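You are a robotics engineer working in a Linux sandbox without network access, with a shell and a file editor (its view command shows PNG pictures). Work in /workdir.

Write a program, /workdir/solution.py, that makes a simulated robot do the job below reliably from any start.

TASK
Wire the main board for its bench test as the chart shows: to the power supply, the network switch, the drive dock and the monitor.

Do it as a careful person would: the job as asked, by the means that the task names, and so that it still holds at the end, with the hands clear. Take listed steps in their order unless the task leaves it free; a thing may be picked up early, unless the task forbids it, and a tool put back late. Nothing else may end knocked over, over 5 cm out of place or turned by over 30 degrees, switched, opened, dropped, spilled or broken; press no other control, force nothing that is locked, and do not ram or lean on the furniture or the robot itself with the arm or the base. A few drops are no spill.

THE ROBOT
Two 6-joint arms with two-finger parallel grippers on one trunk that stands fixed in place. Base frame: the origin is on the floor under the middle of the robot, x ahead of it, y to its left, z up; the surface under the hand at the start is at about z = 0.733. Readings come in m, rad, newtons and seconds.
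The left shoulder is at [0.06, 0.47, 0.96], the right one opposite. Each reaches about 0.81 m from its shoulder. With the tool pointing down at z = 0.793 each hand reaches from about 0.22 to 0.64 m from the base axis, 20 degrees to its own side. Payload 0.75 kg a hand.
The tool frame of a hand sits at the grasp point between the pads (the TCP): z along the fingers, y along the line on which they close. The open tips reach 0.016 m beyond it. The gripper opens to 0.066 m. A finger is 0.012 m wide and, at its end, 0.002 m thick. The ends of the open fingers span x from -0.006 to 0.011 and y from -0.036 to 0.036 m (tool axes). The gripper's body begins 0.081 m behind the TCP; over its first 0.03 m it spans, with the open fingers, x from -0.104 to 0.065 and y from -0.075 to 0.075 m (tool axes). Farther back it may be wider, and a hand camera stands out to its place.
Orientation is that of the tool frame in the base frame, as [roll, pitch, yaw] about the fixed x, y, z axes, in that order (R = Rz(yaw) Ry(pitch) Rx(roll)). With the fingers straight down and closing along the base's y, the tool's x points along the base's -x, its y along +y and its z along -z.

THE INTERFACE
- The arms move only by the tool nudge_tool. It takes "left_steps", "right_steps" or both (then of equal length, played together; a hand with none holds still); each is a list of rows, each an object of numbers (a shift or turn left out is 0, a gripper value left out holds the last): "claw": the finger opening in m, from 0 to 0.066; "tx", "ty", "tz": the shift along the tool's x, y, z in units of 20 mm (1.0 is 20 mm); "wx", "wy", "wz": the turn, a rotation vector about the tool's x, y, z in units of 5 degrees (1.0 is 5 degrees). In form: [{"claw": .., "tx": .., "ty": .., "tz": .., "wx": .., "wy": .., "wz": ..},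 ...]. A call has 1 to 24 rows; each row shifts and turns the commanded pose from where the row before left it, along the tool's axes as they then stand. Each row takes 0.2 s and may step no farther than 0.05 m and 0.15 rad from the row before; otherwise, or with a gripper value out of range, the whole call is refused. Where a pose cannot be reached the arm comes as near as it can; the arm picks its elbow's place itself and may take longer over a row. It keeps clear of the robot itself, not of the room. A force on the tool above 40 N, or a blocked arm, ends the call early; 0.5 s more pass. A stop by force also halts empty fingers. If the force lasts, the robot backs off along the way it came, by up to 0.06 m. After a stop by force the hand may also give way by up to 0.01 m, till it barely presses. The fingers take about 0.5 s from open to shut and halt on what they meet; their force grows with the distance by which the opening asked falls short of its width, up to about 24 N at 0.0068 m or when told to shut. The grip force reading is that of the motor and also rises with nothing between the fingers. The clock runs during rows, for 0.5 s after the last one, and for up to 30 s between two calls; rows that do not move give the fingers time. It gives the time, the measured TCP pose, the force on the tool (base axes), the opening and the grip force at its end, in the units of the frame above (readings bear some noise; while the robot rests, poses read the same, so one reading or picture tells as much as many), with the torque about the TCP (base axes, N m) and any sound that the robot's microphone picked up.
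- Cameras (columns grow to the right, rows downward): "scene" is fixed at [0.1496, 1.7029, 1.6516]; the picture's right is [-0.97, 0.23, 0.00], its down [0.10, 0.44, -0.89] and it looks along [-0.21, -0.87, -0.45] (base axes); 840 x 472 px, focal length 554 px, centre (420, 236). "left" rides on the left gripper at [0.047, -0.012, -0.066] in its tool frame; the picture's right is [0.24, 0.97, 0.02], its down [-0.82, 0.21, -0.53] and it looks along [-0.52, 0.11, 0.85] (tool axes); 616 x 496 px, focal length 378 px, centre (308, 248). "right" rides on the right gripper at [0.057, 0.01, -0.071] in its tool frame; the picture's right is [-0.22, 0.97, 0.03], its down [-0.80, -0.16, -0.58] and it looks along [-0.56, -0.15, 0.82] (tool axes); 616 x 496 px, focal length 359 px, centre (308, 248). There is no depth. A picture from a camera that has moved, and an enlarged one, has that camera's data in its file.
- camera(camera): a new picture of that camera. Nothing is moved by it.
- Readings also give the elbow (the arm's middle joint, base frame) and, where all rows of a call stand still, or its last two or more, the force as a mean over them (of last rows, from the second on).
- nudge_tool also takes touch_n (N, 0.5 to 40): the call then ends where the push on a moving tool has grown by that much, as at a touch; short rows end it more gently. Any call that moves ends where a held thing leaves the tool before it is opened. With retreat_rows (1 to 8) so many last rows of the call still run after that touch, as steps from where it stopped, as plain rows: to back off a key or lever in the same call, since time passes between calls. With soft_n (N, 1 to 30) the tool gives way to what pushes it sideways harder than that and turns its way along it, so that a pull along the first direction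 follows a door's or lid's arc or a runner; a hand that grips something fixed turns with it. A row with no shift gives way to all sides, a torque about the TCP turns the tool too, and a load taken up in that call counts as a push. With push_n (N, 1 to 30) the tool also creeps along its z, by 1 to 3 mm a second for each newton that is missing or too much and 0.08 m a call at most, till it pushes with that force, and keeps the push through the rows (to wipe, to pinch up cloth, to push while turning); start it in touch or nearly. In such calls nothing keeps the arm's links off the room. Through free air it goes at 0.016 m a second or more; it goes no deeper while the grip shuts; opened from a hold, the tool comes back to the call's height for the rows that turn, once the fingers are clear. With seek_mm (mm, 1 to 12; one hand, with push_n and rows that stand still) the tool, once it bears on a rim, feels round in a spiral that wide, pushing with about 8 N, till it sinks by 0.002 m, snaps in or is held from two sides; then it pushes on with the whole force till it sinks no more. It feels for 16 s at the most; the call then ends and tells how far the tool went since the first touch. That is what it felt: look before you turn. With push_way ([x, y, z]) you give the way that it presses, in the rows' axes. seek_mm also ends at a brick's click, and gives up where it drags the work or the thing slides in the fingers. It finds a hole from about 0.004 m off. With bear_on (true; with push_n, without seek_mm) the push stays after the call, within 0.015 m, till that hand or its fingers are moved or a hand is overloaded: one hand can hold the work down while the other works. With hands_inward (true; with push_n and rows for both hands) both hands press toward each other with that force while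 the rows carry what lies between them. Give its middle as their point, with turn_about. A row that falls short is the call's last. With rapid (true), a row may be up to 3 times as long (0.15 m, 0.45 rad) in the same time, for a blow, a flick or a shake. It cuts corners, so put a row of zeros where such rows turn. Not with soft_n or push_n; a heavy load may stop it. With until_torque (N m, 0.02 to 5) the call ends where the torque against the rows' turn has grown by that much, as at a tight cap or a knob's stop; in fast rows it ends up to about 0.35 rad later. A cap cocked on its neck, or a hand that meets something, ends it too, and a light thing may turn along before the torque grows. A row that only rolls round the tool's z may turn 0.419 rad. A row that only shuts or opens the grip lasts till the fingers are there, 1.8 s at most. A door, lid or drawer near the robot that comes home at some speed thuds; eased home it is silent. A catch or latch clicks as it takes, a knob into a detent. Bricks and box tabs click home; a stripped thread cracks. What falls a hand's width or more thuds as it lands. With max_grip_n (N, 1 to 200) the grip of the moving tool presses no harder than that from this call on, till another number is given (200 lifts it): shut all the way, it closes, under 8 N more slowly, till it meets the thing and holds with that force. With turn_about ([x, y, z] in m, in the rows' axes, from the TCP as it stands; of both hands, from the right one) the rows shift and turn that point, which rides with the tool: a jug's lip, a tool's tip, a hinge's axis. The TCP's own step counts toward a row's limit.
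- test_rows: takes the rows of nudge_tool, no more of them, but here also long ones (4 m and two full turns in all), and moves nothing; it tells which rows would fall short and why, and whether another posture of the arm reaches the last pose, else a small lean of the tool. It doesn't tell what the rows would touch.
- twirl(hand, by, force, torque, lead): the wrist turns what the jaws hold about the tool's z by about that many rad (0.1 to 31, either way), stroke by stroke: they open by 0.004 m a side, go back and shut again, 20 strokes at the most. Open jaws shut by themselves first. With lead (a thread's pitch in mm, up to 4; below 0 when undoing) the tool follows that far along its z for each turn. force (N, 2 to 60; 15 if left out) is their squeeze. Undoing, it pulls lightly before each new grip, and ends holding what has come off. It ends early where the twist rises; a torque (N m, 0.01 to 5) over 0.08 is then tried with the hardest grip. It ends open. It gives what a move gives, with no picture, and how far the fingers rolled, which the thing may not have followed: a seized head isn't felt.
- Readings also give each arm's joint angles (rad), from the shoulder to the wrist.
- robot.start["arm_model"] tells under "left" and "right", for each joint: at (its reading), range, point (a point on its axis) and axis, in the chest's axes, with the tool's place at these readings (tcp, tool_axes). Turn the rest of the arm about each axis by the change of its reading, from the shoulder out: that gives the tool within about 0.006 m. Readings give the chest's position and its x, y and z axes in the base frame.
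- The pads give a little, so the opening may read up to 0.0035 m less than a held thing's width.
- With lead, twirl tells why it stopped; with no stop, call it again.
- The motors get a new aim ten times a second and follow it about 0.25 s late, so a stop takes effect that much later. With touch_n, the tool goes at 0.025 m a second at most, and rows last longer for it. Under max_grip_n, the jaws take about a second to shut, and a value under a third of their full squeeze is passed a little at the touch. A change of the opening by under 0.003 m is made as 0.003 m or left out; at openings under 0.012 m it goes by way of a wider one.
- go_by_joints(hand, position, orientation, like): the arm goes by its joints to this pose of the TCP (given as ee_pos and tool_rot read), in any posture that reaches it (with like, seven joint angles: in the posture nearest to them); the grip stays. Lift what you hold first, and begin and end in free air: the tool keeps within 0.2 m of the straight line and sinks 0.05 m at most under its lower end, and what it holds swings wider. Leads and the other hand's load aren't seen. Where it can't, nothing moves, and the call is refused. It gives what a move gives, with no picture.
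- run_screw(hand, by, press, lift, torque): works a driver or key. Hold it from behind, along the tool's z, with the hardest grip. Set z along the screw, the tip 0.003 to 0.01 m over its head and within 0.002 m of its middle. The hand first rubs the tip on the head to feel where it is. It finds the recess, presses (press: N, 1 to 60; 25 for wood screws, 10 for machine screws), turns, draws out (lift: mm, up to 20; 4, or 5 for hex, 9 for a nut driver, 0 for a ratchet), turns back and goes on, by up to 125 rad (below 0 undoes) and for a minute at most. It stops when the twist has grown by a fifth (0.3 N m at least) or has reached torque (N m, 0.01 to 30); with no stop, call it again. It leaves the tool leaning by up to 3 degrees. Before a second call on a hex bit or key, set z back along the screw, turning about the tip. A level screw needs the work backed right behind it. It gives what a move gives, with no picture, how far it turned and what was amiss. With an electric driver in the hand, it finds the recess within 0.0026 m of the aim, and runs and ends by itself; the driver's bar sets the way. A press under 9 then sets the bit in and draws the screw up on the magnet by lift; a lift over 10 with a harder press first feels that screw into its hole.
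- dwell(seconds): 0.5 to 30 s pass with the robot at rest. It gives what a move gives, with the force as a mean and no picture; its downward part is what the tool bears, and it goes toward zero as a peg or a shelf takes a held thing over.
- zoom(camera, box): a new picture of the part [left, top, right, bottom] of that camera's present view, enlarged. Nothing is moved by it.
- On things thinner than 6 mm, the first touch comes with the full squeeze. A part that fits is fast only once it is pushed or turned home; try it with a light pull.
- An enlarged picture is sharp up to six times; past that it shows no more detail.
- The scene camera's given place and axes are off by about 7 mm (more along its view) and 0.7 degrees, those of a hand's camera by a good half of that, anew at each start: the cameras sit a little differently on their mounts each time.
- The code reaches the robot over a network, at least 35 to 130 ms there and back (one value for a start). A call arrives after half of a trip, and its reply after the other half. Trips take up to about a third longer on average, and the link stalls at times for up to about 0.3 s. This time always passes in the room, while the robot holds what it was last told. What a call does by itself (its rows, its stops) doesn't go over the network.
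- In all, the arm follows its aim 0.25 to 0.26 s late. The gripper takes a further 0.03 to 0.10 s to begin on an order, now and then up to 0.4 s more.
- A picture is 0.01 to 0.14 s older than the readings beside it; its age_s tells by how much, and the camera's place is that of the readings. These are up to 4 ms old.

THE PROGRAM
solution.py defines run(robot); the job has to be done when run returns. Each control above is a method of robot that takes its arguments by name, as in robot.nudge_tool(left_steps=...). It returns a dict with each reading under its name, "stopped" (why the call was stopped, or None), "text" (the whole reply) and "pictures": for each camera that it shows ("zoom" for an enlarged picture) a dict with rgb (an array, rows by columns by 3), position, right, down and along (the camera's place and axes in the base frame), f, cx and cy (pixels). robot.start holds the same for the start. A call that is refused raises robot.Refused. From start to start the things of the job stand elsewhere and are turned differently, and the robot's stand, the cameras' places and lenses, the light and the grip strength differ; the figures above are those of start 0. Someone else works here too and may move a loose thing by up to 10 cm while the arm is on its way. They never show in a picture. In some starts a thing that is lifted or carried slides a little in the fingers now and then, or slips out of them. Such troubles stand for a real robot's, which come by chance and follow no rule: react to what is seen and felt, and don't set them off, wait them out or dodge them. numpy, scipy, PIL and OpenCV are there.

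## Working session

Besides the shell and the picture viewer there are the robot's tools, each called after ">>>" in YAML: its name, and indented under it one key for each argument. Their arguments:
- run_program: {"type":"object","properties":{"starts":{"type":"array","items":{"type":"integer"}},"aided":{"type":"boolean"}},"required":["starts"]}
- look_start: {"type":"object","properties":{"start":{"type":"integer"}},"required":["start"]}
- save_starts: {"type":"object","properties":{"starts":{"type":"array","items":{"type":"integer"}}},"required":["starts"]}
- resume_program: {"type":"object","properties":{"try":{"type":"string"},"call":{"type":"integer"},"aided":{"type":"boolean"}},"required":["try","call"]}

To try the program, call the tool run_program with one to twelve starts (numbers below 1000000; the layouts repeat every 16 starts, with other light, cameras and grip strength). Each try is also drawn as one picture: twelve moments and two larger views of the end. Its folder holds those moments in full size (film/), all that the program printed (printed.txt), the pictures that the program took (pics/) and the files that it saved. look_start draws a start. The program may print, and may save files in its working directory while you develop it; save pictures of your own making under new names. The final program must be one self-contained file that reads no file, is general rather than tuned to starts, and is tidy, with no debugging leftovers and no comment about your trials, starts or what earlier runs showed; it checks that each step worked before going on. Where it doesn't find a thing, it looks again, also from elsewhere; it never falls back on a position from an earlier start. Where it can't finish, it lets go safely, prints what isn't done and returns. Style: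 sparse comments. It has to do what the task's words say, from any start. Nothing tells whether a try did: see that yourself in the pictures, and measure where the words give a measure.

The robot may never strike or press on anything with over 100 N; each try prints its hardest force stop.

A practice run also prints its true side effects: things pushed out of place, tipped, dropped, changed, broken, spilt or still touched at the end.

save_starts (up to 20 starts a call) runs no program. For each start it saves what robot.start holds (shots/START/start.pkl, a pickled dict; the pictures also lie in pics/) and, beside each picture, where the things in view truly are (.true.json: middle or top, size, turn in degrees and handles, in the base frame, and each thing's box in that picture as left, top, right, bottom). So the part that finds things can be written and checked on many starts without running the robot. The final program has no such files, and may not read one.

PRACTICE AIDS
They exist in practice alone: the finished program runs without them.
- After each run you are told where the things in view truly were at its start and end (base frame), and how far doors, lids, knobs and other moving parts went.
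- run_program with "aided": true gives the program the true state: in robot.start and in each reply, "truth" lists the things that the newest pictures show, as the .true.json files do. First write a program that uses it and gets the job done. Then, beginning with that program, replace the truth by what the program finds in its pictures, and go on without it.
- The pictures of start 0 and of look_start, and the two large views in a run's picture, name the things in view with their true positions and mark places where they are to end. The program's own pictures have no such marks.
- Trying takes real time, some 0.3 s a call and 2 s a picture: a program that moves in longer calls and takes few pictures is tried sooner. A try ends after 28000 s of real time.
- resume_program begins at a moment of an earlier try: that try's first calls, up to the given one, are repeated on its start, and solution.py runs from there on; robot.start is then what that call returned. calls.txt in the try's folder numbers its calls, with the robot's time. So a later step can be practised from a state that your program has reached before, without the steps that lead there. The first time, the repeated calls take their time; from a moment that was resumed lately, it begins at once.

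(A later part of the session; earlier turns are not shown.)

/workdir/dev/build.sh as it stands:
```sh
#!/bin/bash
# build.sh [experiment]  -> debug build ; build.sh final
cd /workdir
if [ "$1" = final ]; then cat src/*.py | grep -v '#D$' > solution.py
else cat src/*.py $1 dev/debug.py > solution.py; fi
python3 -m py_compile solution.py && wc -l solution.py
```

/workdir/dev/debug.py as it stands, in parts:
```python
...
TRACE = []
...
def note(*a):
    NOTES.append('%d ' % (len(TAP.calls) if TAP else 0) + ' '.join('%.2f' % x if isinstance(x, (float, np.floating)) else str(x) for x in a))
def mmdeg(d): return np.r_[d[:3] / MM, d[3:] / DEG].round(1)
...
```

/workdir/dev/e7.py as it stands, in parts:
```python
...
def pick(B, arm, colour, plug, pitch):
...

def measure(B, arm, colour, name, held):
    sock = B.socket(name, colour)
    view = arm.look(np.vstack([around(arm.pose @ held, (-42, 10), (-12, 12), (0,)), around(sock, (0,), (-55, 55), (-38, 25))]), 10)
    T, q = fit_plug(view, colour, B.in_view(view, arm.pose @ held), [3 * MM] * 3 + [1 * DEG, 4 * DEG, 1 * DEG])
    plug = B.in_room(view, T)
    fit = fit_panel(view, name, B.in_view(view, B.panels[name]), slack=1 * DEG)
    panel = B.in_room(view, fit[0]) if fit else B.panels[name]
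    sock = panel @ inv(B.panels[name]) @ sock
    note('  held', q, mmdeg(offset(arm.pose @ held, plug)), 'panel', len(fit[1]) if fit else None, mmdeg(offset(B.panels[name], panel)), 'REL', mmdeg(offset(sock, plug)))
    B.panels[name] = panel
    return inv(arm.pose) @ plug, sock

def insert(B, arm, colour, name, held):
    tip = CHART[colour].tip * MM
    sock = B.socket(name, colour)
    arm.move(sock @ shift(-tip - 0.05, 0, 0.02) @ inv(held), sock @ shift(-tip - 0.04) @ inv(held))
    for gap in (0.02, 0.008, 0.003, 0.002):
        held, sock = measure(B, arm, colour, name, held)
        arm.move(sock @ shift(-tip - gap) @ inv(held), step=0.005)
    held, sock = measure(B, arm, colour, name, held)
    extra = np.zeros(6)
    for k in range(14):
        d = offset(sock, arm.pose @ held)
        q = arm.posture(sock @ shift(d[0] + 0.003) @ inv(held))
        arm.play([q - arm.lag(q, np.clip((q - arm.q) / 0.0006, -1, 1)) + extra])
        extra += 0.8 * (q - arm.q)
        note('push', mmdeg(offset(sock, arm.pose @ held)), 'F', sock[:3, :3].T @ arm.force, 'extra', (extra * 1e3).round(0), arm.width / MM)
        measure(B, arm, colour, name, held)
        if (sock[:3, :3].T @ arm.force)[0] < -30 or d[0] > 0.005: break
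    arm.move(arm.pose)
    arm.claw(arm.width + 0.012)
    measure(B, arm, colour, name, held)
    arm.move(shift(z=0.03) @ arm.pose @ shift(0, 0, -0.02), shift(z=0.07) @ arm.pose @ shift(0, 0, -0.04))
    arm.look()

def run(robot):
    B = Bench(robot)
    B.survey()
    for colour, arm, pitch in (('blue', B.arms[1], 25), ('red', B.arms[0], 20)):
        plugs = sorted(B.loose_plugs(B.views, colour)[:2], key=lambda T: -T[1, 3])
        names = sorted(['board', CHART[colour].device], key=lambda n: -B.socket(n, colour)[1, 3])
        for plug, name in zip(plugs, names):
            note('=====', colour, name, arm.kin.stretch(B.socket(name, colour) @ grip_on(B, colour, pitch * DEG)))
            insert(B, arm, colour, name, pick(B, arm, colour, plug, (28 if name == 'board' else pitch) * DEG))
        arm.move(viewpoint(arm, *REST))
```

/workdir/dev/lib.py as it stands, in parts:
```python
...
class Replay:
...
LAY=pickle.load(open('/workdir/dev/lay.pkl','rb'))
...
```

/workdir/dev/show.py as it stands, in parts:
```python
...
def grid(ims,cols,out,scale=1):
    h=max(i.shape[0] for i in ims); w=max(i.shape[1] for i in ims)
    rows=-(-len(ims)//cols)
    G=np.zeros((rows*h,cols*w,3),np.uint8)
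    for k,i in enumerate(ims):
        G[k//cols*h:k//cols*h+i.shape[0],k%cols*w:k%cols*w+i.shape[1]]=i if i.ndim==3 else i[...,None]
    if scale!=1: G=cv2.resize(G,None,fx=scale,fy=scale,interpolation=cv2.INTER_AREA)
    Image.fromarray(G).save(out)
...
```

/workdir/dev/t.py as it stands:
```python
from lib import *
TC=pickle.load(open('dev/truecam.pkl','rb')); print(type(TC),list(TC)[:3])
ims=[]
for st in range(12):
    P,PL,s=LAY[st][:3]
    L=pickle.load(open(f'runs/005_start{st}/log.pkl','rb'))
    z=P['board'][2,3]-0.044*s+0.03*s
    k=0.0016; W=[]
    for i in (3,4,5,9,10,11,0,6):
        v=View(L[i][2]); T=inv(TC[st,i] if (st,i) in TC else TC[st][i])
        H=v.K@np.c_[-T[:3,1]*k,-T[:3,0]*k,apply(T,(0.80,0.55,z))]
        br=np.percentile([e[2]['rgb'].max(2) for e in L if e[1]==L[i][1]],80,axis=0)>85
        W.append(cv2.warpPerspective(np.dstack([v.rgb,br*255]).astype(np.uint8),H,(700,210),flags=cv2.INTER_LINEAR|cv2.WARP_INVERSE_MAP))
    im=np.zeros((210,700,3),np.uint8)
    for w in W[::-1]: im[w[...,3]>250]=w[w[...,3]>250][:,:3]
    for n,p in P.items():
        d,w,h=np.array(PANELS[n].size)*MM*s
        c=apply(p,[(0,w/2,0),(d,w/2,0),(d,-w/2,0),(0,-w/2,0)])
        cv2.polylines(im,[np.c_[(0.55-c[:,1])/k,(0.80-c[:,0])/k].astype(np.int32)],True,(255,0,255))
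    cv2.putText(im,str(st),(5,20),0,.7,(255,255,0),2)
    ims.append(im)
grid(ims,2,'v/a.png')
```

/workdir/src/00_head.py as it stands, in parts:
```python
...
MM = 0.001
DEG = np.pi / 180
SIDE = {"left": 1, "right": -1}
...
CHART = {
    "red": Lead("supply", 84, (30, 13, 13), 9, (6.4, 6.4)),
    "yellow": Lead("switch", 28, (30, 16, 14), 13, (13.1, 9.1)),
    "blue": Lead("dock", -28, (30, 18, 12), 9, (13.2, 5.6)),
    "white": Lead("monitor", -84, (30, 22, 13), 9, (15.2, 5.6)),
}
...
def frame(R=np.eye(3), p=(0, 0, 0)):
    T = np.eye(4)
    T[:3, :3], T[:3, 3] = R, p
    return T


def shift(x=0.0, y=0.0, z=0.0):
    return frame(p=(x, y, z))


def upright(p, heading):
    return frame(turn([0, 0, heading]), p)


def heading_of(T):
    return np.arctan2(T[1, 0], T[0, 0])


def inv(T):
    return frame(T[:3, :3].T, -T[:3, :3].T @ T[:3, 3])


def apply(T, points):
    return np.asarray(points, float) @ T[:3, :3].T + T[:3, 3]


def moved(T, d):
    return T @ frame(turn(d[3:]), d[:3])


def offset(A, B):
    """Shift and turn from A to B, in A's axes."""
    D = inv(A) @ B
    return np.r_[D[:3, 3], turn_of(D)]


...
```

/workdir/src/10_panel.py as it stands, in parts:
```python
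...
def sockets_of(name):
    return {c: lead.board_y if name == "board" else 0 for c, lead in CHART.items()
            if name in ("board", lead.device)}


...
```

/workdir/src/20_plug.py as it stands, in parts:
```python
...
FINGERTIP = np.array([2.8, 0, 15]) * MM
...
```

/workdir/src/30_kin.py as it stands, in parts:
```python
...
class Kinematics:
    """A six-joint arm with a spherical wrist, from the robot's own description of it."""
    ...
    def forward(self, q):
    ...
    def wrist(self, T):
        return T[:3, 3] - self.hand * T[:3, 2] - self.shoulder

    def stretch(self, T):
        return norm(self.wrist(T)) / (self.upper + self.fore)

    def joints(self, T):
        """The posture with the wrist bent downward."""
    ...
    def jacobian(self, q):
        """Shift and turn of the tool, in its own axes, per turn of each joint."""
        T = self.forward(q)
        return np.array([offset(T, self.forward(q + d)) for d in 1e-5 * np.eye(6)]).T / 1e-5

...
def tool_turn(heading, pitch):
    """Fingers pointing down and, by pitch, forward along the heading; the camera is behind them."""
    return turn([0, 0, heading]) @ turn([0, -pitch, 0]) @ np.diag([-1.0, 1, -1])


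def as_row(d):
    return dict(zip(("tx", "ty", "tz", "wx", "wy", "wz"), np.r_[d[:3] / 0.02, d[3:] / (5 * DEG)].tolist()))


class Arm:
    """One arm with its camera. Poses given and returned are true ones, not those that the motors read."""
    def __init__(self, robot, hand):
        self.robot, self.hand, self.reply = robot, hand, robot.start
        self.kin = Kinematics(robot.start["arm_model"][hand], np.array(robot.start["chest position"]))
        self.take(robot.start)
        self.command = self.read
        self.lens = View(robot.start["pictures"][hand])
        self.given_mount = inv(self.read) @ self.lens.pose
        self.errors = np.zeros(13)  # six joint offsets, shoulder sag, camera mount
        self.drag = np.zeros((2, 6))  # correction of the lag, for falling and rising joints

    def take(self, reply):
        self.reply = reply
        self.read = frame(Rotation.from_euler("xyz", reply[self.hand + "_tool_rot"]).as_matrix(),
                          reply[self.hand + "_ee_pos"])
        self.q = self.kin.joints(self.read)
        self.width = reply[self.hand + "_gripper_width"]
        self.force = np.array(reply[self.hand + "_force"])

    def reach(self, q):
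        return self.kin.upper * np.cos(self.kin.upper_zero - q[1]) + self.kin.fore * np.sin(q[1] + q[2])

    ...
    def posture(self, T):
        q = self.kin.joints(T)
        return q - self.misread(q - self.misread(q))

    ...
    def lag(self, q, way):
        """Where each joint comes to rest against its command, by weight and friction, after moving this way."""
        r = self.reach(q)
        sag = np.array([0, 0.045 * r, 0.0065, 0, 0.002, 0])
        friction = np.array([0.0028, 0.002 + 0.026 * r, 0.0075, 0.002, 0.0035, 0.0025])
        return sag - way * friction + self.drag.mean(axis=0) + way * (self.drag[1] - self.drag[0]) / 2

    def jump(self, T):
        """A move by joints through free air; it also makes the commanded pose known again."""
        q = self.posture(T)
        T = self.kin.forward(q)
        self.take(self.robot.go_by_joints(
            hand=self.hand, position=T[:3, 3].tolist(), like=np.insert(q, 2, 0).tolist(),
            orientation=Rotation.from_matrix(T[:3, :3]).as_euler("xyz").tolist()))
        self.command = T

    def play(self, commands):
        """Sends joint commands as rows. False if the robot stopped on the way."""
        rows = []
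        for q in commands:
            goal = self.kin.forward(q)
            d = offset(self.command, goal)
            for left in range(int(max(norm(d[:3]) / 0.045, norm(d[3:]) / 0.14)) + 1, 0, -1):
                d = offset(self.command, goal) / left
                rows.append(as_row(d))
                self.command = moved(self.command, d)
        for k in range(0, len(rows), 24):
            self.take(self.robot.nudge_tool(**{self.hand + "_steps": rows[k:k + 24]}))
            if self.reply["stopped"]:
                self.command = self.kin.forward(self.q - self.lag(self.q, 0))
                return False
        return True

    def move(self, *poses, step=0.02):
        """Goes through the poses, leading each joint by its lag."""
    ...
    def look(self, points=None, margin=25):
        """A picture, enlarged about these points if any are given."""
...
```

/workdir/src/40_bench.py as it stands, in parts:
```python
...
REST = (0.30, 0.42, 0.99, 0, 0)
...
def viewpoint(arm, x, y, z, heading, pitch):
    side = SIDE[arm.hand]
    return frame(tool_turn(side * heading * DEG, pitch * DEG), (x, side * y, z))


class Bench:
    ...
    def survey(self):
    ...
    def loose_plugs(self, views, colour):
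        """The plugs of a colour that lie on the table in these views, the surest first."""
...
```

View /workdir/v/a.png

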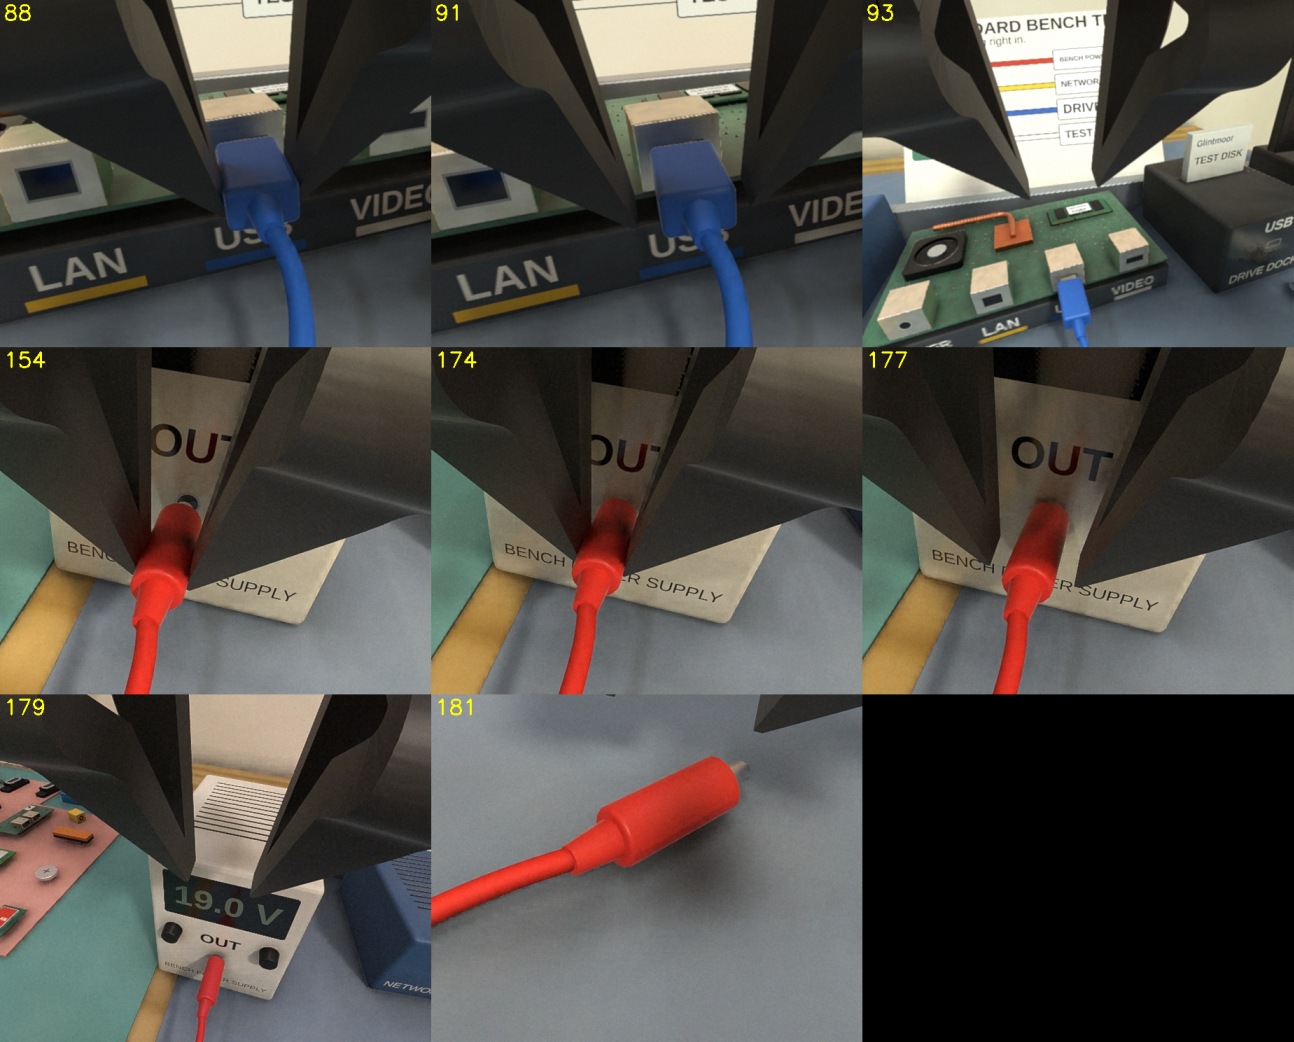

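```bash
cd /workdir && rm -f v/a.png; sed -i 's/        v=View(L\[i\]\[2\]);/        if (st,i) not in TC: continue\n        v=View(L[i][2]);/' dev/t.py && python3 dev/t.py
```

```text
<class 'dict'> [(0, 0), (0, 1), (0, 2)]
```

View /workdir/v/a.png

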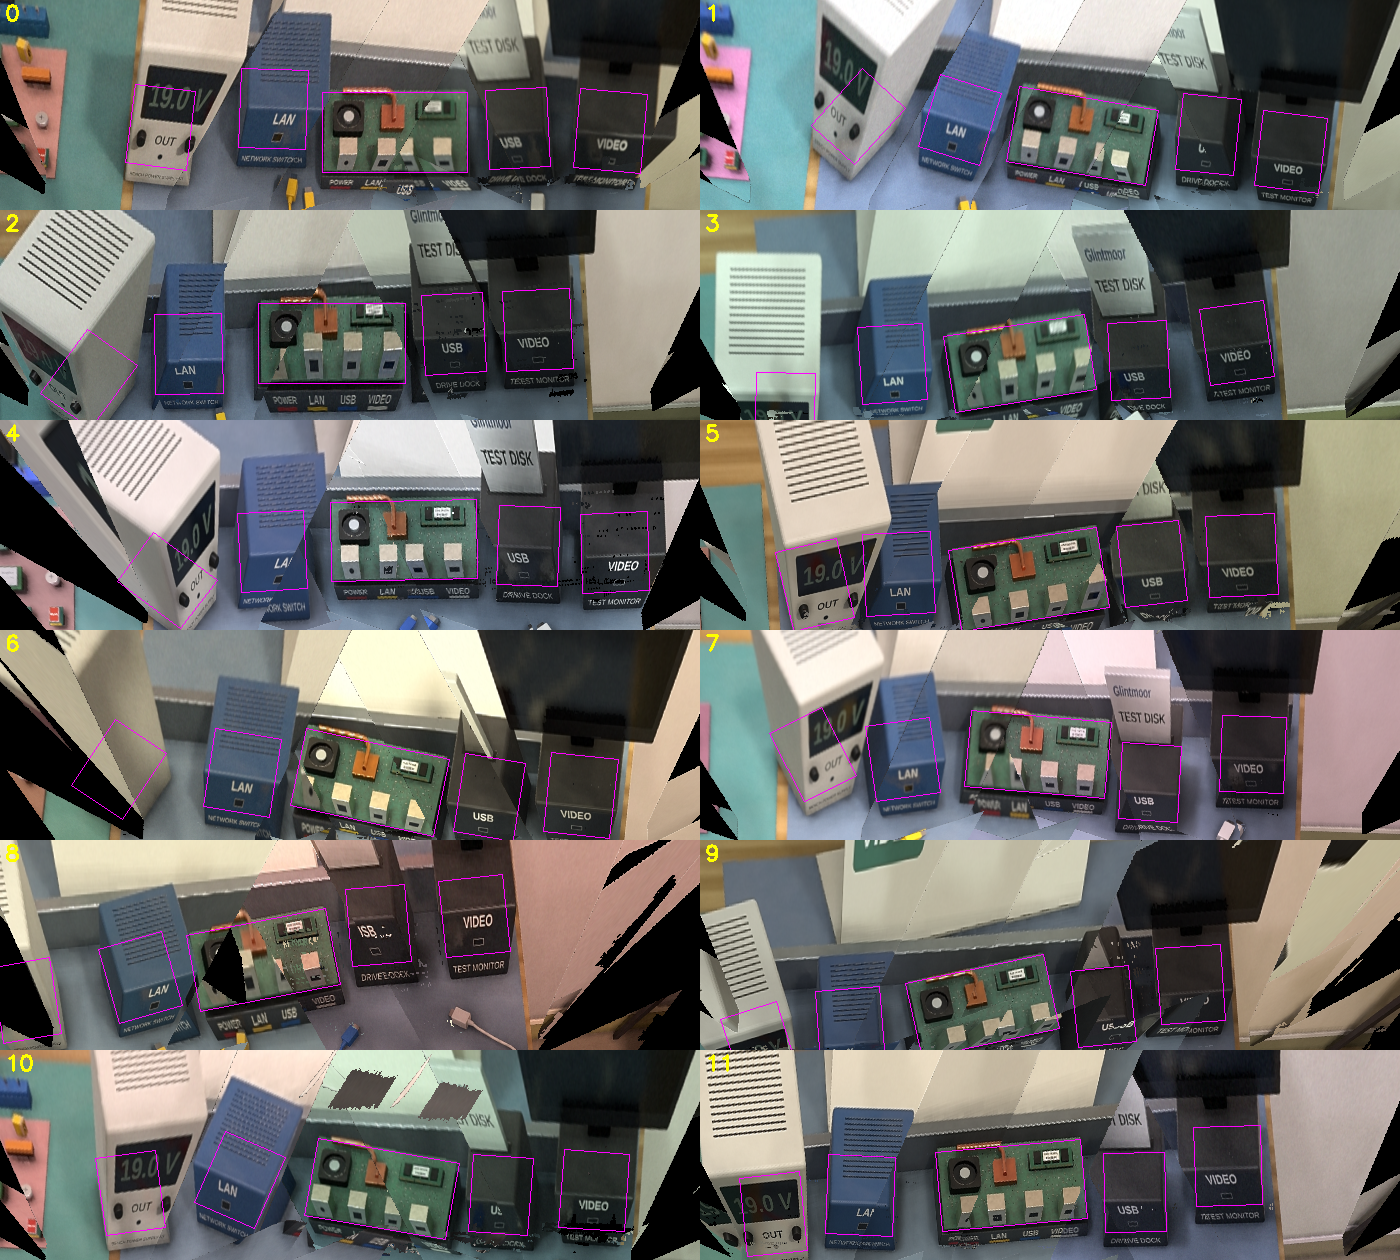

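```bash
cd /workdir && cat > dev/t.py <<'E'
from lib import *
R=Replay('runs/010_start0')
arms={h:Arm(R,h) for h in SIDE}; D=[]
for k,(n,kw,r) in enumerate(R.calls[:200]):
    if n=='go_by_joints':
        a=arms[kw['hand']]; a.command=frame(Rotation.from_euler('xyz',kw['orientation']).as_matrix(),kw['position'])
    elif n=='nudge_tool':
        a=arms[list(kw)[0][:-6]]
        for row in kw[a.hand+'_steps']: a.command=moved(a.command,np.array([row.get(x,0) for x in 'tx ty tz wx wy wz'.split()])*np.repeat([0.02,5*DEG],3))
    else: continue
    a.take(r); J=a.kin.jacobian(a.q); Rr=a.read[:3,:3]; J=np.vstack([Rr@J[:3],Rr@J[3:]])
    D.append((k+1,J,a.q-a.kin.joints(a.command),a.force,np.array(r[a.hand+'_wrist_torque']),a.q,a.reach(a.q),a.kin))
def grav(q,kin):
    def com(q):
        T=kin.forward(q); w=kin.wrist(T)
        return np.array([np.sin(kin.upper_zero-q[1]),w[2]/0.3,T[2,2]])
    return np.array([(com(q+d)-com(q))/1e-5 for d in 1e-5*np.eye(6)])
G=[grav(d[5],d[7]) for d in D]
for mode in ('pos','damp'):
    def res(x):
        out=[]
        for (k,J,dq,F,M,q,r,kin),g in zip(D,G):
            tau=x[:6]*100*dq+g@x[6:9]
            if mode=='pos': out.append(np.linalg.solve(J[:3]@J[:3].T+x[9]**2*np.eye(3),J[:3]@tau)-F)
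            else:
                w=np.linalg.solve(J@J.T+np.diag([x[9]**2]*3+[x[10]**2]*3),J@tau); out.append(np.r_[w[:3]-F,(w[3:]-M)*20])
        return np.concatenate(out)
    s=least_squares(res,np.r_[np.ones(6),0,0,0,0.02,0.5]); print(mode,s.x,s.fun.reshape(len(D),-1).std(0))
E
python3 dev/t.py
```

```text
pos [  0.36   1.29   2.5    0.61   1.56 -54.83  -0.78   1.4   -0.24  -0.07   0.5 ] [2.1  2.47 1.95]
damp [ 0.39  1.42  2.79  0.93  2.18  0.71 -0.99  1.66 -0.07  0.12  3.14] [2.13 2.52 1.81 2.05 1.96 1.33]
```

```bash
cd /workdir && python3 - <<'E'
s=open('dev/e7.py').read()
a=s.index("    extra = np.zeros(6)"); b=s.index("    arm.move(arm.pose)\n")
s=s[:a]+'''    f, first = 0.0, sock
    C = 1 / np.array([170, 150, 230, 130, 110, 40.])
    for k in range(45):
        d = offset(sock, arm.pose @ held)
        step = 0.003
        aim = upright(sock[:3, 3], heading_of(sock)) @ shift(d[0] + step) @ inv(held0)
        q = arm.posture(aim)
        J = arm.kin.jacobian(q)
        lever = J[:3].T @ held0[:3, 0] + J[3:].T @ np.cross(held0[:3, 3], held0[:3, 0])
        way = np.clip((q - arm.posture(upright(sock[:3, 3], heading_of(sock)) @ shift(d[0]) @ inv(held0)) + q - arm.q) / 0.0012, -1, 1)
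        if not arm.play([q - arm.lag(q, way) + C * lever * f]): break
        held, sock = measure(B, arm, colour, name, held, False)
        f0 = f
        f = max(0, f + 0.8 * (lever @ (q - arm.q)) / (lever @ (C * lever)))
        TRACE.append(('push', arm.hand, lever, f0, q - arm.q, sock[:3, :3].T @ arm.force))
        note('f %.0f' % f, 'F', (sock[:3, :3].T @ arm.force).round().astype(int), 'rel', mmdeg(offset(sock, arm.pose @ held))[[0, 1, 2, 4, 5]], 'dev', mmdeg(offset(first, sock))[[0, 1, 2, 5]])
        if (sock[:3, :3].T @ arm.force)[0] < -33 or f > 40: break
'''+s[b:]
s=s.replace("def measure(B, arm, colour, name, held):","def measure(B, arm, colour, name, held, loud=True):").replace("    note('  held'","    if loud or not fit: note('  held'")
s=s.replace("    f, first = 0.0, sock","    f, first, held0 = 0.0, sock, held")
s=s[:s.index("def run(robot)")]+'''def run(robot):
    B = Bench(robot)
    B.survey()
    for colour, arm, pitch, k in (('white', B.arms[1], 15, 1), ('blue', B.arms[1], 22, 1), ('red', B.arms[0], 20, 0), ('yellow', B.arms[0], 28, 1)):
        plugs = sorted(B.loose_plugs(B.views, colour)[:2], key=lambda T: -T[1, 3])
        note('=====', colour)
        insert(B, arm, colour, CHART[colour].device, pick(B, arm, colour, plugs[k], pitch * DEG))
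        arm.move(viewpoint(arm, *REST))
'''
open('dev/e8.py','w').write(s)
E
dev/build.sh dev/e8.py
```

```text
982 solution.py
```

>>> run_program:
  starts: [0]
  aided: true

```text
start 0: the program ran to its end; ended at 280 s after 353 calls; force stops 1, the hardest at 40 N; side effects: none; picture: runs/011_start0/film.png
truly, at the start (base frame, m): red lead middle [0.308, 0.162, 0.735]; red plug middle [0.397, 0.229, 0.74], turned -92.0 degrees; red plug middle [0.442, 0.159, 0.74], turned -63.0 degrees; yellow lead middle [0.392, 0.048, 0.737]; yellow plug middle [0.519, 0.085, 0.74], turned -100.0 degrees; yellow plug middle [0.496, 0.054, 0.74], turned -83.0 degrees; blue lead middle [0.301, -0.038, 0.737]; blue plug middle [0.414, -0.027, 0.74], turned -118.0 degrees; blue plug middle [0.407, -0.128, 0.739], turned -117.0 degrees; white lead middle [0.362, -0.32, 0.736]; white plug middle [0.494, -0.302, 0.74], turned -92.0 degrees; white plug middle [0.457, -0.39, 0.74], turned -108.0 degrees; drive dock middle [0.594, -0.279, 0.794], turned -87.0 degrees; test monitor middle [0.59, -0.427, 0.833], turned -95.0 degrees; main board test rig middle [0.588, -0.082, 0.76], turned -90.0 degrees; network switch middle [0.626, 0.112, 0.77], turned -92.0 degrees
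truly, at the end (base frame, m): red lead middle [0.417, 0.273, 0.746]; red plug middle [0.58, 0.29, 0.777], turned -95.0 degrees; red plug middle [0.454, 0.157, 0.74], turned -115.0 degrees; yellow lead middle [0.437, 0.109, 0.746]; yellow plug middle [0.528, 0.085, 0.74], turned -142.0 degrees; yellow plug middle [0.56, 0.106, 0.777], turned -89.0 degrees; blue lead middle [0.38, -0.202, 0.745]; blue plug middle [0.42, -0.044, 0.739], turned -36.0 degrees; white lead middle [0.389, -0.366, 0.745]; white plug middle [0.495, -0.303, 0.74], turned -80.0 degrees; white plug middle [0.514, -0.419, 0.777], turned -95.0 degrees; test monitor middle [0.592, -0.427, 0.833], turned -95.0 degrees; wireless card middle [0.57, 0.494, 0.746], turned -95.0 degrees; green memory card middle [0.577, 0.573, 0.746], turned -95.0 degrees; drive dock middle [0.607, -0.273, 0.794], turned -95.0 degrees; clock coin cell middle [0.635, 0.493, 0.746], turned -95.0 degrees
```

```bash
cd /workdir && cat runs/011_start0/notes.txt | tr -s ' ' | grep -v ' at \| plug ' | awk '/ f [0-9]/{n++; if(n%2==0)next} {print}' | cut -c1-150 | sed 's/held.*REL/REL/'
```

```text
36 white [(0.78, '(518 -299 741.6 h-1.2)'), (0.72, '(481 -392 741.7 h-17.8)'), (0.01, '(615 471 741.7 h-94.0)')]
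36 ===== white
45 width 20.30 21.46 23.90
49 REL [-50.3 -0. -1.1 0.2 -0.2 -0.1]
51 REL [-30.6 1.3 -1.5 0. 0.1 0.1]
53 REL [-17.3 -0.1 -1. -0. 0. 0. ]
55 REL [-12.2 0.2 -0.1 0.1 -0.1 0. ]
57 REL [-10.5 -1.1 -0.4 -0.2 0. -0.5]
59 f 0 F [-7 -1 1] rel [-8. -0.2 0. -1.6 0.2] dev [ 0.1 0.1 -0.1 0. ]
63 f 3 F [-13 -2 5] rel [-5.9 0.2 0. -1.2 0.1] dev [ 0.4 0.1 -0.4 0. ]
67 f 5 F [-15 -2 5] rel [-4.9 0.2 -0. -1.4 0.2] dev [ 1.5 0.3 -0.3 -0.1]
71 f 8 F [-19 -2 4] rel [-4.7 0.2 -0. -1.6 0.1] dev [ 2.8 0.3 -0.4 -0. ]
75 f 11 F [-20 -2 4] rel [-3.6 0.2 0.3 -1.8 0.1] dev [ 3. 0.2 -0.5 -0. ]
78 ! heard: snap
79 f 12 F [-20 -3 -2] rel [ 0. 0.2 0.2 -1.7 0. ] dev [ 2.8 0.3 -0.4 0. ]
83 f 16 F [-29 -3 3] rel [ 0.1 0.2 0.2 -1.7 -0. ] dev [ 3. 0.5 -0.4 0. ]
87 f 19 F [-36 -4 3] rel [ 0.1 0.2 0.2 -1.7 0. ] dev [3.3 0.7 0.1 0. ]
90 REL [-0.1 0.3 0.3 -0.3 -1.3 -0. ]
93 blue [(3.74, '(435 -33 740.2 h-28.2)'), (3.05, '(429 -134 740.2 h-27.3)'), (0.03, '(604 174 741.2 h-156.9)')]
93 ===== blue
104 width 16.60 17.56 23.80
108 REL [-50.8 -0.4 -1. -0.1 0.6 -0.8]
110 REL [-29.7 -0.3 -1.2 -0.3 -1.1 0.2]
112 REL [-15.7 -0.7 -0. -0.1 0.2 0.5]
114 REL [-11.2 -0.1 0.3 0. 0. -0. ]
116 REL [-9.8 0.2 0.4 -0. 0. -0.1]
120 f 2 F [-11 -2 6] rel [-7.2 0.5 0.4 -0.4 0.3] dev [ 0.1 0.4 0.2 -0.1]
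124 f 4 F [-11 -3 3] rel [-6.4 0.3 0.5 -0.6 0.3] dev [ 2.6 1.1 0.2 -0.4]
128 f 6 F [-11 -2 -1] rel [-6.3 0.1 0.4 -0.7 0.8] dev [ 7.1 2.9 0.2 -1.2]
132 f 7 F [-10 -3 -1] rel [-6.1 -0.4 0.4 -0.6 3.2] dev [11.3 11. -0.1 -5.8]
136 f 9 F [-15 -7 2] rel [-5.6 0.1 0.4 -0.4 0.7] dev [14.1 15.3 0.2 -8.4]
140 f 12 F [-22 -8 4] rel [-4.2 0.3 0.6 -0.6 -0.1] dev [14.3 15.4 -0.1 -8.4]
141 ! heard: snap
144 f 14 F [-21 -8 3] rel [-0.4 0.2 0.6 -0.7 -0.2] dev [14.1 15.8 0. -8.4]
148 f 18 F [-24 -8 3] rel [-0.3 0.3 0.6 -0.2 -0.2] dev [14.4 16.2 -0.1 -8.3]
152 f 22 F [-30 -10 4] rel [-0.3 0.3 0.6 -0.3 -0.1] dev [14.6 16.1 -0.3 -8.3]
156 f 27 F [-32 -10 3] rel [-0.4 0.3 0.6 -0.2 -0.2] dev [14.5 16.3 -0.4 -8.3]
161 REL [-0.3 0.3 0.6 0. -0.3 -0.1]
164 red [(4.09, '(422 231 741.4 h-1.7)'), (4.82, '(463 168 741.0 h27.3)')]
164 ===== red
174 width 11.30 12.68 24.40
178 REL [-48. 0.1 0.2 -0. -1.6 -0.3]
180 REL [-29.4 -0.4 -0.5 -0.3 -0.3 0.1]
182 REL [-16.8 -0.5 -0.8 -0.3 0.9 0.8]
184 REL [-10.3 0.8 -0.3 0.2 -0.4 -1.3]
186 REL [-10.2 1.2 0.6 0.1 -0. -0.3]
188 f 0 F [-8 1 2] rel [-7.8 -0.1 0.2 -0.1 0.1] dev [ 0.2 0.1 -0.2 -0. ]
192 f 3 F [-13 2 4] rel [-5.2 -0.1 0.1 -0.6 -0.1] dev [ 0.3 -0.2 -0.3 0. ]
196 f 5 F [-17 3 8] rel [-3.6 -0.2 0.2 0.2 -0.1] dev [ 0.4 -0.2 -0.4 0. ]
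200 f 8 F [-17 3 1] rel [-2.6 -0.2 0.1 -0.2 0.4] dev [ 2.2 -0.6 -0.4 0.1]
204 f 7 F [-11 2 -4] rel [-2.9 -0.2 0.6 2.4 0.2] dev [ 9.1 -1.3 -0.3 0.3]
208 f 6 F [-13 3 0] rel [-2.9 -0.1 0.6 2.9 -0.2] dev [16.4 -2.3 -0.3 0.5]
212 f 5 F [-14 2 1] rel [-2.6 -0.1 0.4 2.2 -0.2] dev [22.2 -3. -0.3 0.9]
216 f 6 F [-13 3 2] rel [-3.3 -0.2 0.8 3. 0. ] dev [27.5 -3.5 -0.2 1.2]
220 f 5 F [-14 3 1] rel [-3.1 -0.2 0.8 2.7 -0.3] dev [32.7 -4.6 -0.3 1.4]
224 f 5 F [-13 2 -1] rel [-3. -0.2 0.7 2.7 -0.2] dev [37.7 -4.9 -0.3 1.7]
228 f 5 F [-14 4 2] rel [-3. -0.3 0.6 2.6 -0.1] dev [42. -5.5 -0. 1.9]
232 f 5 F [-15 4 2] rel [-3. -0.3 0.7 2.6 -0.2] dev [47.7 -5.8 -0.1 2.1]
236 f 5 F [-14 3 1] rel [-3.2 -0.3 0.8 3. -0.1] dev [52.3 -6.5 -0.1 2.5]
240 f 5 F [-13 4 3] rel [-2.8 -0.2 0.6 2.2 -0.3] dev [56.1 -6.8 -0.2 2.6]
244 f 4 F [-16 3 2] rel [-3.6 -0.3 1. 3.6 -0.2] dev [61.8 -7.6 -0.1 3. ]
248 f 6 F [-21 6 6] rel [-2.8 -0.5 0.9 3.4 0.3] dev [62.4 -7.9 -0.2 3. ]
251 ! heard: snap
252 f 7 F [-19 5 5] rel [-0.9 -0.4 0.6 2.6 -0.2] dev [62.3 -7.7 -0.2 3. ]
256 f 10 F [-20 4 1] rel [ 0. -0.3 0.5 2.4 0. ] dev [62.3 -7.9 -0.2 3. ]
260 f 12 F [-24 5 3] rel [-0.1 -0.4 0.8 3.2 0.4] dev [62.5 -7.9 -0.3 2.9]
264 f 13 F [-22 4 2] rel [ 1. -0.4 0.2 -0. 0.5] dev [63.5 -5.3 -0.2 1.5]
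268 f 15 F [-26 4 1] rel [ 0.9 -0.3 0.3 0. -0.1] dev [63.4 -5.5 -0.3 1.5]
272 f 16 F [-28 5 2] rel [ 1.1 -0.3 0.2 -0.3 -0.2] dev [63.7 -5.5 -0.3 1.5]
276 f 18 F [-28 5 1] rel [ 1.4 -0.1 0. -0.9 -0.2] dev [63.6 -5.5 -0.5 1.5]
279 REL [ 1.5 -0. -0.1 0.1 -1.3 -0.1]
282 yellow [(4.19, '(517 59 741.8 h7.1)'), (3.94, '(540 86 741.9 h-9.8)')]
282 ===== yellow
292 width 14.60 15.61 23.70
296 REL [-53. -1.1 1. -0.3 1.5 -0.4]
298 REL [-33.1 0.1 -0.7 0. -1.2 -0. ]
300 REL [-21. -0.2 -0.7 -0.5 0.4 -0. ]
302 REL [-15.5 0.3 -0.6 0.2 -0.4 -0.1]
304 REL [-14.2 -0.1 -0.5 -0.1 0.1 0.3]
308 f 1 F [-12 9 4] rel [-10.4 -0.3 0.3 -0.5 -0. ] dev [ 0.1 -0.6 -0. 0.1]
312 f 3 F [-13 8 3] rel [-8. -0.3 0.3 -0.7 -0.2] dev [ 1.5 -1.9 -0. 0.6]
316 f 3 F [-11 8 3] rel [-6.7 -0.2 0.4 -0.9 -0.8] dev [ 6.4 -4.3 0. 1.6]
320 f 4 F [-15 11 3] rel [-6.7 -0.4 0.4 -0.6 0. ] dev [11.1 -5.4 -0.1 2.1]
324 f 7 F [-14 9 4] rel [-5.4 -0.4 0.4 -0.3 0.3] dev [10.9 -6.6 -0.1 2.3]
328 f 11 F [-19 11 5] rel [-4.8 -0.4 0.4 -0.3 0.6] dev [10.9 -7.8 -0. 2.5]
332 f 14 F [-23 13 4] rel [-4.6 -0.4 0.4 -0.4 0.8] dev [11. -7.9 -0.2 2.5]
336 f 17 F [-24 13 4] rel [-2.6 -0.4 0.4 -0.8 0.7] dev [11. -7.8 -0.3 2.3]
337 ! heard: snap
340 f 20 F [-29 18 2] rel [-0.5 -0.3 0.4 -0.5 1.1] dev [11.3 -8. -0.2 2.1]
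344 f 23 F [-28 14 4] rel [-0.6 -0.3 0.5 -0.2 0.7] dev [11.4 -8.1 -0.3 2.1]
350 REL [-0.4 -0.3 0.4 0.4 -0.5 0.7]
353 cpu 23.93
```

```bash
cd /workdir && cat > dev/t.py <<'E'
from lib import *
R=Replay('runs/011_start0')
K={h:Kinematics(R.start['arm_model'][h],np.array(R.start['chest position'])) for h in SIDE}
# compliance: deflection = C_used*lever*f + miss  vs lever*F_read
C0=1/np.array([170,150,230,130,110,40.])
P=[t for t in R.trace if t[0]=='push']
lev=np.array([t[2] for t in P]); f=np.array([t[3] for t in P]); miss=np.array([t[4] for t in P]); F=np.maximum(-np.array([t[5][0] for t in P])-7,0)
for j in range(6):
    x=lev[:,j]*F; y=C0[j]*lev[:,j]*f+miss[:,j]; print(j,'K %.0f'%(x@x/(x@y)),'res %.1f'%((y-x*(x@y)/(x@x)).std()*1e3),'lever',lev[[5,20,50,-5],j])
def ok(k,T,ax):
    if k.stretch(T)>0.985: return False
    q=k.joints(T); J=k.jacobian(q); qc=q+C0*(J[:3].T@(T[:3,:3].T@ax))*22
    return qc[1]<1.21 and q[4]>0.2 and abs(q[3])<2.4
for st in range(16):
    Pn,PL,s=LAY[st][:3]; out=[]
    for n in ('switch','board','dock'):
        if n not in Pn: continue
        for c,y in sockets_of(n).items():
            S=Pn[n]@shift(0.004,y*MM*s); r=''
            for h in K:
                ps=[p for p in range(5,61,5) if ok(K[h],S@frame(tool_turn(0,p*DEG),np.array([-0.02,0,-0.003])-tool_turn(0,p*DEG)@FINGERTIP),S[:3,0])]
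                if ps: r+=h[0].upper()+str(min(ps))
            out.append(f'{n[:2]}.{c[0]} {r or "--":7s}')
    print(st,' '.join(out))
E
python3 dev/t.py
```

```text
0 K 189 res 3.9 lever [-0.09 -0.16 -0.14 -0.38]
1 K 252 res 3.0 lever [-0.15 -0.14 -0.15 -0.1 ]
2 K 291 res 4.8 lever [-0.39 -0.36 -0.36 -0.21]
3 K 104 res 3.8 lever [-0.04 -0.06 -0.05 -0.12]
4 K 114 res 5.4 lever [-0.19 -0.16 -0.19 -0.1 ]
5 K -1 res 4.7 lever [-0. -0. -0.  0.]
0 sw.y L5      bo.r L25R25  bo.y R10     bo.b R5      bo.w R5      do.b R5     
1 sw.y L5      bo.r L15     bo.y L30R25  bo.b L55R5   bo.w R5      do.b R5     
2 sw.y L5      bo.r L5      bo.y L10     bo.b L30R20  bo.w R5      do.b R5     
3 sw.y L5      bo.r L5      bo.y L5R30   bo.b L25R15  bo.w R5      do.b R5     
4 sw.y L5      bo.r L40R25  bo.y R10     bo.b R5      bo.w R5      do.b R5     
5 sw.y L5      bo.r L5R50   bo.y L5R25   bo.b L25R10  bo.w R5      do.b R5     
6 sw.y L5      bo.r L5      bo.y L15R25  bo.b L30R5   bo.w L55R5   do.b R5     
7 sw.y L5      bo.r L5      bo.y L15     bo.b L30R30  bo.w R10     do.b R5     
8 sw.y L5      bo.r L5      bo.y L5      bo.b L10     bo.w L30R45  do.b R25    
9 sw.y L5      bo.r L5      bo.y L5      bo.b L5R30   bo.w L20R15  do.b R5     
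10 sw.y L5      bo.r L15     bo.y L25R20  bo.b L45R5   bo.w R5      do.b R5     
11 sw.y L5      bo.r L5      bo.y L5      bo.b L20R30  bo.w R15     do.b R5     
12 sw.y L5      bo.r L15R30  bo.y L35R10  bo.b R5      bo.w R5      do.b R5     
13 sw.y L5      bo.r L40R25  bo.y R10     bo.b R5      bo.w R5      do.b R5     
14 sw.y L5      do.b R5     
15 sw.y L5      bo.r L5R40   bo.y L20R30  bo.b R20     bo.w R15    
```

```bash
cd /workdir && cat > dev/e9.py <<'E'

def run(robot):
    B = Bench(robot); B.survey()
    L, R = B.arms
    L.jump(frame(tool_turn(-80 * DEG, 45 * DEG), (0.36, 0.10, 0.98)))
    out = []
    for hd in (0, 90, 179):
        R.jump(frame(tool_turn(hd * DEG, 0), (0.40, -0.22, 0.86)))
        v = L.look(); out.append((v.rgb.astype(np.uint8), v.K, inv(v.pose) @ R.pose, R.mount))
    pickle.dump(out, open('hand.pkl', 'wb'))
    L.jump(viewpoint(L, *REST))
    R.jump(frame(tool_turn(0, 25 * DEG), (0.40, -0.05, 0.9)))
    for hd, p in ((0, 25), (-40, 45), (-85, 35)):
        L.jump(frame(tool_turn(hd * DEG, p * DEG), (0.42, 0.19, 0.9)))
        d = np.r_[L.command[:3, :3].T @ [0, -0.01, 0], 0, 0, 0]
        r = robot.test_rows(left_steps=[as_row(d)] * 24)
        note(hd, p, list(r), r['text'][:500])
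    r = robot.test_rows(left_steps=[as_row(d)] * 2); note(r['text'])
E
dev/build.sh dev/e9.py; cat > dev/t.py <<'E'
from lib import *
ims=[]
for (im,K,T,M),ax in zip(pickle.load(open('runs/012_start0/hand.pkl','rb')),(0,1,0)):
    im=cv2.resize((255*(im/255.)**0.6).astype(np.uint8),None,fx=2,fy=2,interpolation=cv2.INTER_CUBIC)
    def pr(a,z):
        p=np.zeros(3); p[ax]=a*MM; p[2]=z*MM; c=K@apply(T,p); return tuple((2*c[:2]/c[2]).astype(int))
    for a in range(-100,101,20):
        for z in range(-200,21,20): cv2.circle(im,pr(a,z),3 if a%100==0 and z%100==0 else 1,(255,0,0) if a==0 else (0,255,0),-1)
    ims.append(im[::-1,::-1][200:950,300:940])
grid(ims[:2],2,'v/a.png')
E
```

```text
915 solution.py
```

>>> run_program:
  starts: [0]
  aided: true

```text
start 0: the program ran to its end; ended at 76 s after 52 calls; force stops 0; side effects: none; picture: runs/012_start0/film.png
truly, at the start (base frame, m): red lead middle [0.308, 0.162, 0.735]; red plug middle [0.397, 0.229, 0.74], turned -92.0 degrees; red plug middle [0.442, 0.159, 0.74], turned -63.0 degrees; yellow lead middle [0.392, 0.048, 0.737]; yellow plug middle [0.519, 0.085, 0.74], turned -100.0 degrees; yellow plug middle [0.496, 0.054, 0.74], turned -83.0 degrees; blue lead middle [0.301, -0.038, 0.737]; blue plug middle [0.414, -0.027, 0.74], turned -118.0 degrees; blue plug middle [0.407, -0.128, 0.739], turned -117.0 degrees; white lead middle [0.362, -0.32, 0.736]; white plug middle [0.494, -0.302, 0.74], turned -92.0 degrees; white plug middle [0.457, -0.39, 0.74], turned -108.0 degrees; drive dock middle [0.594, -0.279, 0.794], turned -87.0 degrees; test monitor middle [0.59, -0.427, 0.833], turned -95.0 degrees; main board test rig middle [0.588, -0.082, 0.76], turned -90.0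 degrees; network switch middle [0.626, 0.112, 0.77], turned -92.0 degrees
truly, at the end (base frame, m): red lead middle [0.308, 0.162, 0.735]; red plug middle [0.397, 0.229, 0.74], turned -92.0 degrees; red plug middle [0.442, 0.159, 0.74], turned -63.0 degrees; yellow lead middle [0.392, 0.048, 0.737]; yellow plug middle [0.519, 0.085, 0.74], turned -100.0 degrees; yellow plug middle [0.496, 0.054, 0.74], turned -83.0 degrees; blue lead middle [0.301, -0.038, 0.737]; blue plug middle [0.414, -0.027, 0.74], turned -118.0 degrees; blue plug middle [0.407, -0.128, 0.739], turned -117.0 degrees; white lead middle [0.362, -0.32, 0.736]; white plug middle [0.494, -0.302, 0.74], turned -92.0 degrees; white plug middle [0.457, -0.39, 0.74], turned -108.0 degrees; bench power supply middle [0.592, 0.293, 0.796], turned -97.0 degrees; main board test rig middle [0.588, -0.082, 0.76], turned -90.0 degrees; network switch middle [0.626, 0.112, 0.77], turned -92.0 degrees; drive dock middle [0.594, -0.279, 0.794], turned -87.0 degrees
```

```bash
cd /workdir && rm -f v/a.png; grep -v '!' runs/012_start0/notes.txt | cut -c1-600; python3 dev/t.py
```

```text
47 0 25 ['stopped', 'text', 'left hand would fall short', 'truth', 'pictures'] left hand would fall short: row 18, 19, 20, 21, 22, 23, 24 (row 18: the arm would meet the other arm; short by 0.009 m and 0.0 rad; no clear posture reaches the last pose from here; it does with the tool turned by [-0.489, -0.017, -0.192] rad about the base axes)
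49 -40 45 ['stopped', 'text', 'left hand would fall short', 'truth', 'pictures'] left hand would fall short: row 24 (row 24: the arm would meet the other arm; short by 0.005 m and 0.0 rad; no clear posture reaches the last pose from here; it does with the tool turned by [-0.157, 0.105, -0.175] rad about the base axes)
51 -85 35 ['stopped', 'text', 'every row is in reach', 'truth', 'pictures'] every row is in reach
52 every row is in reach
52 cpu 5.95
```

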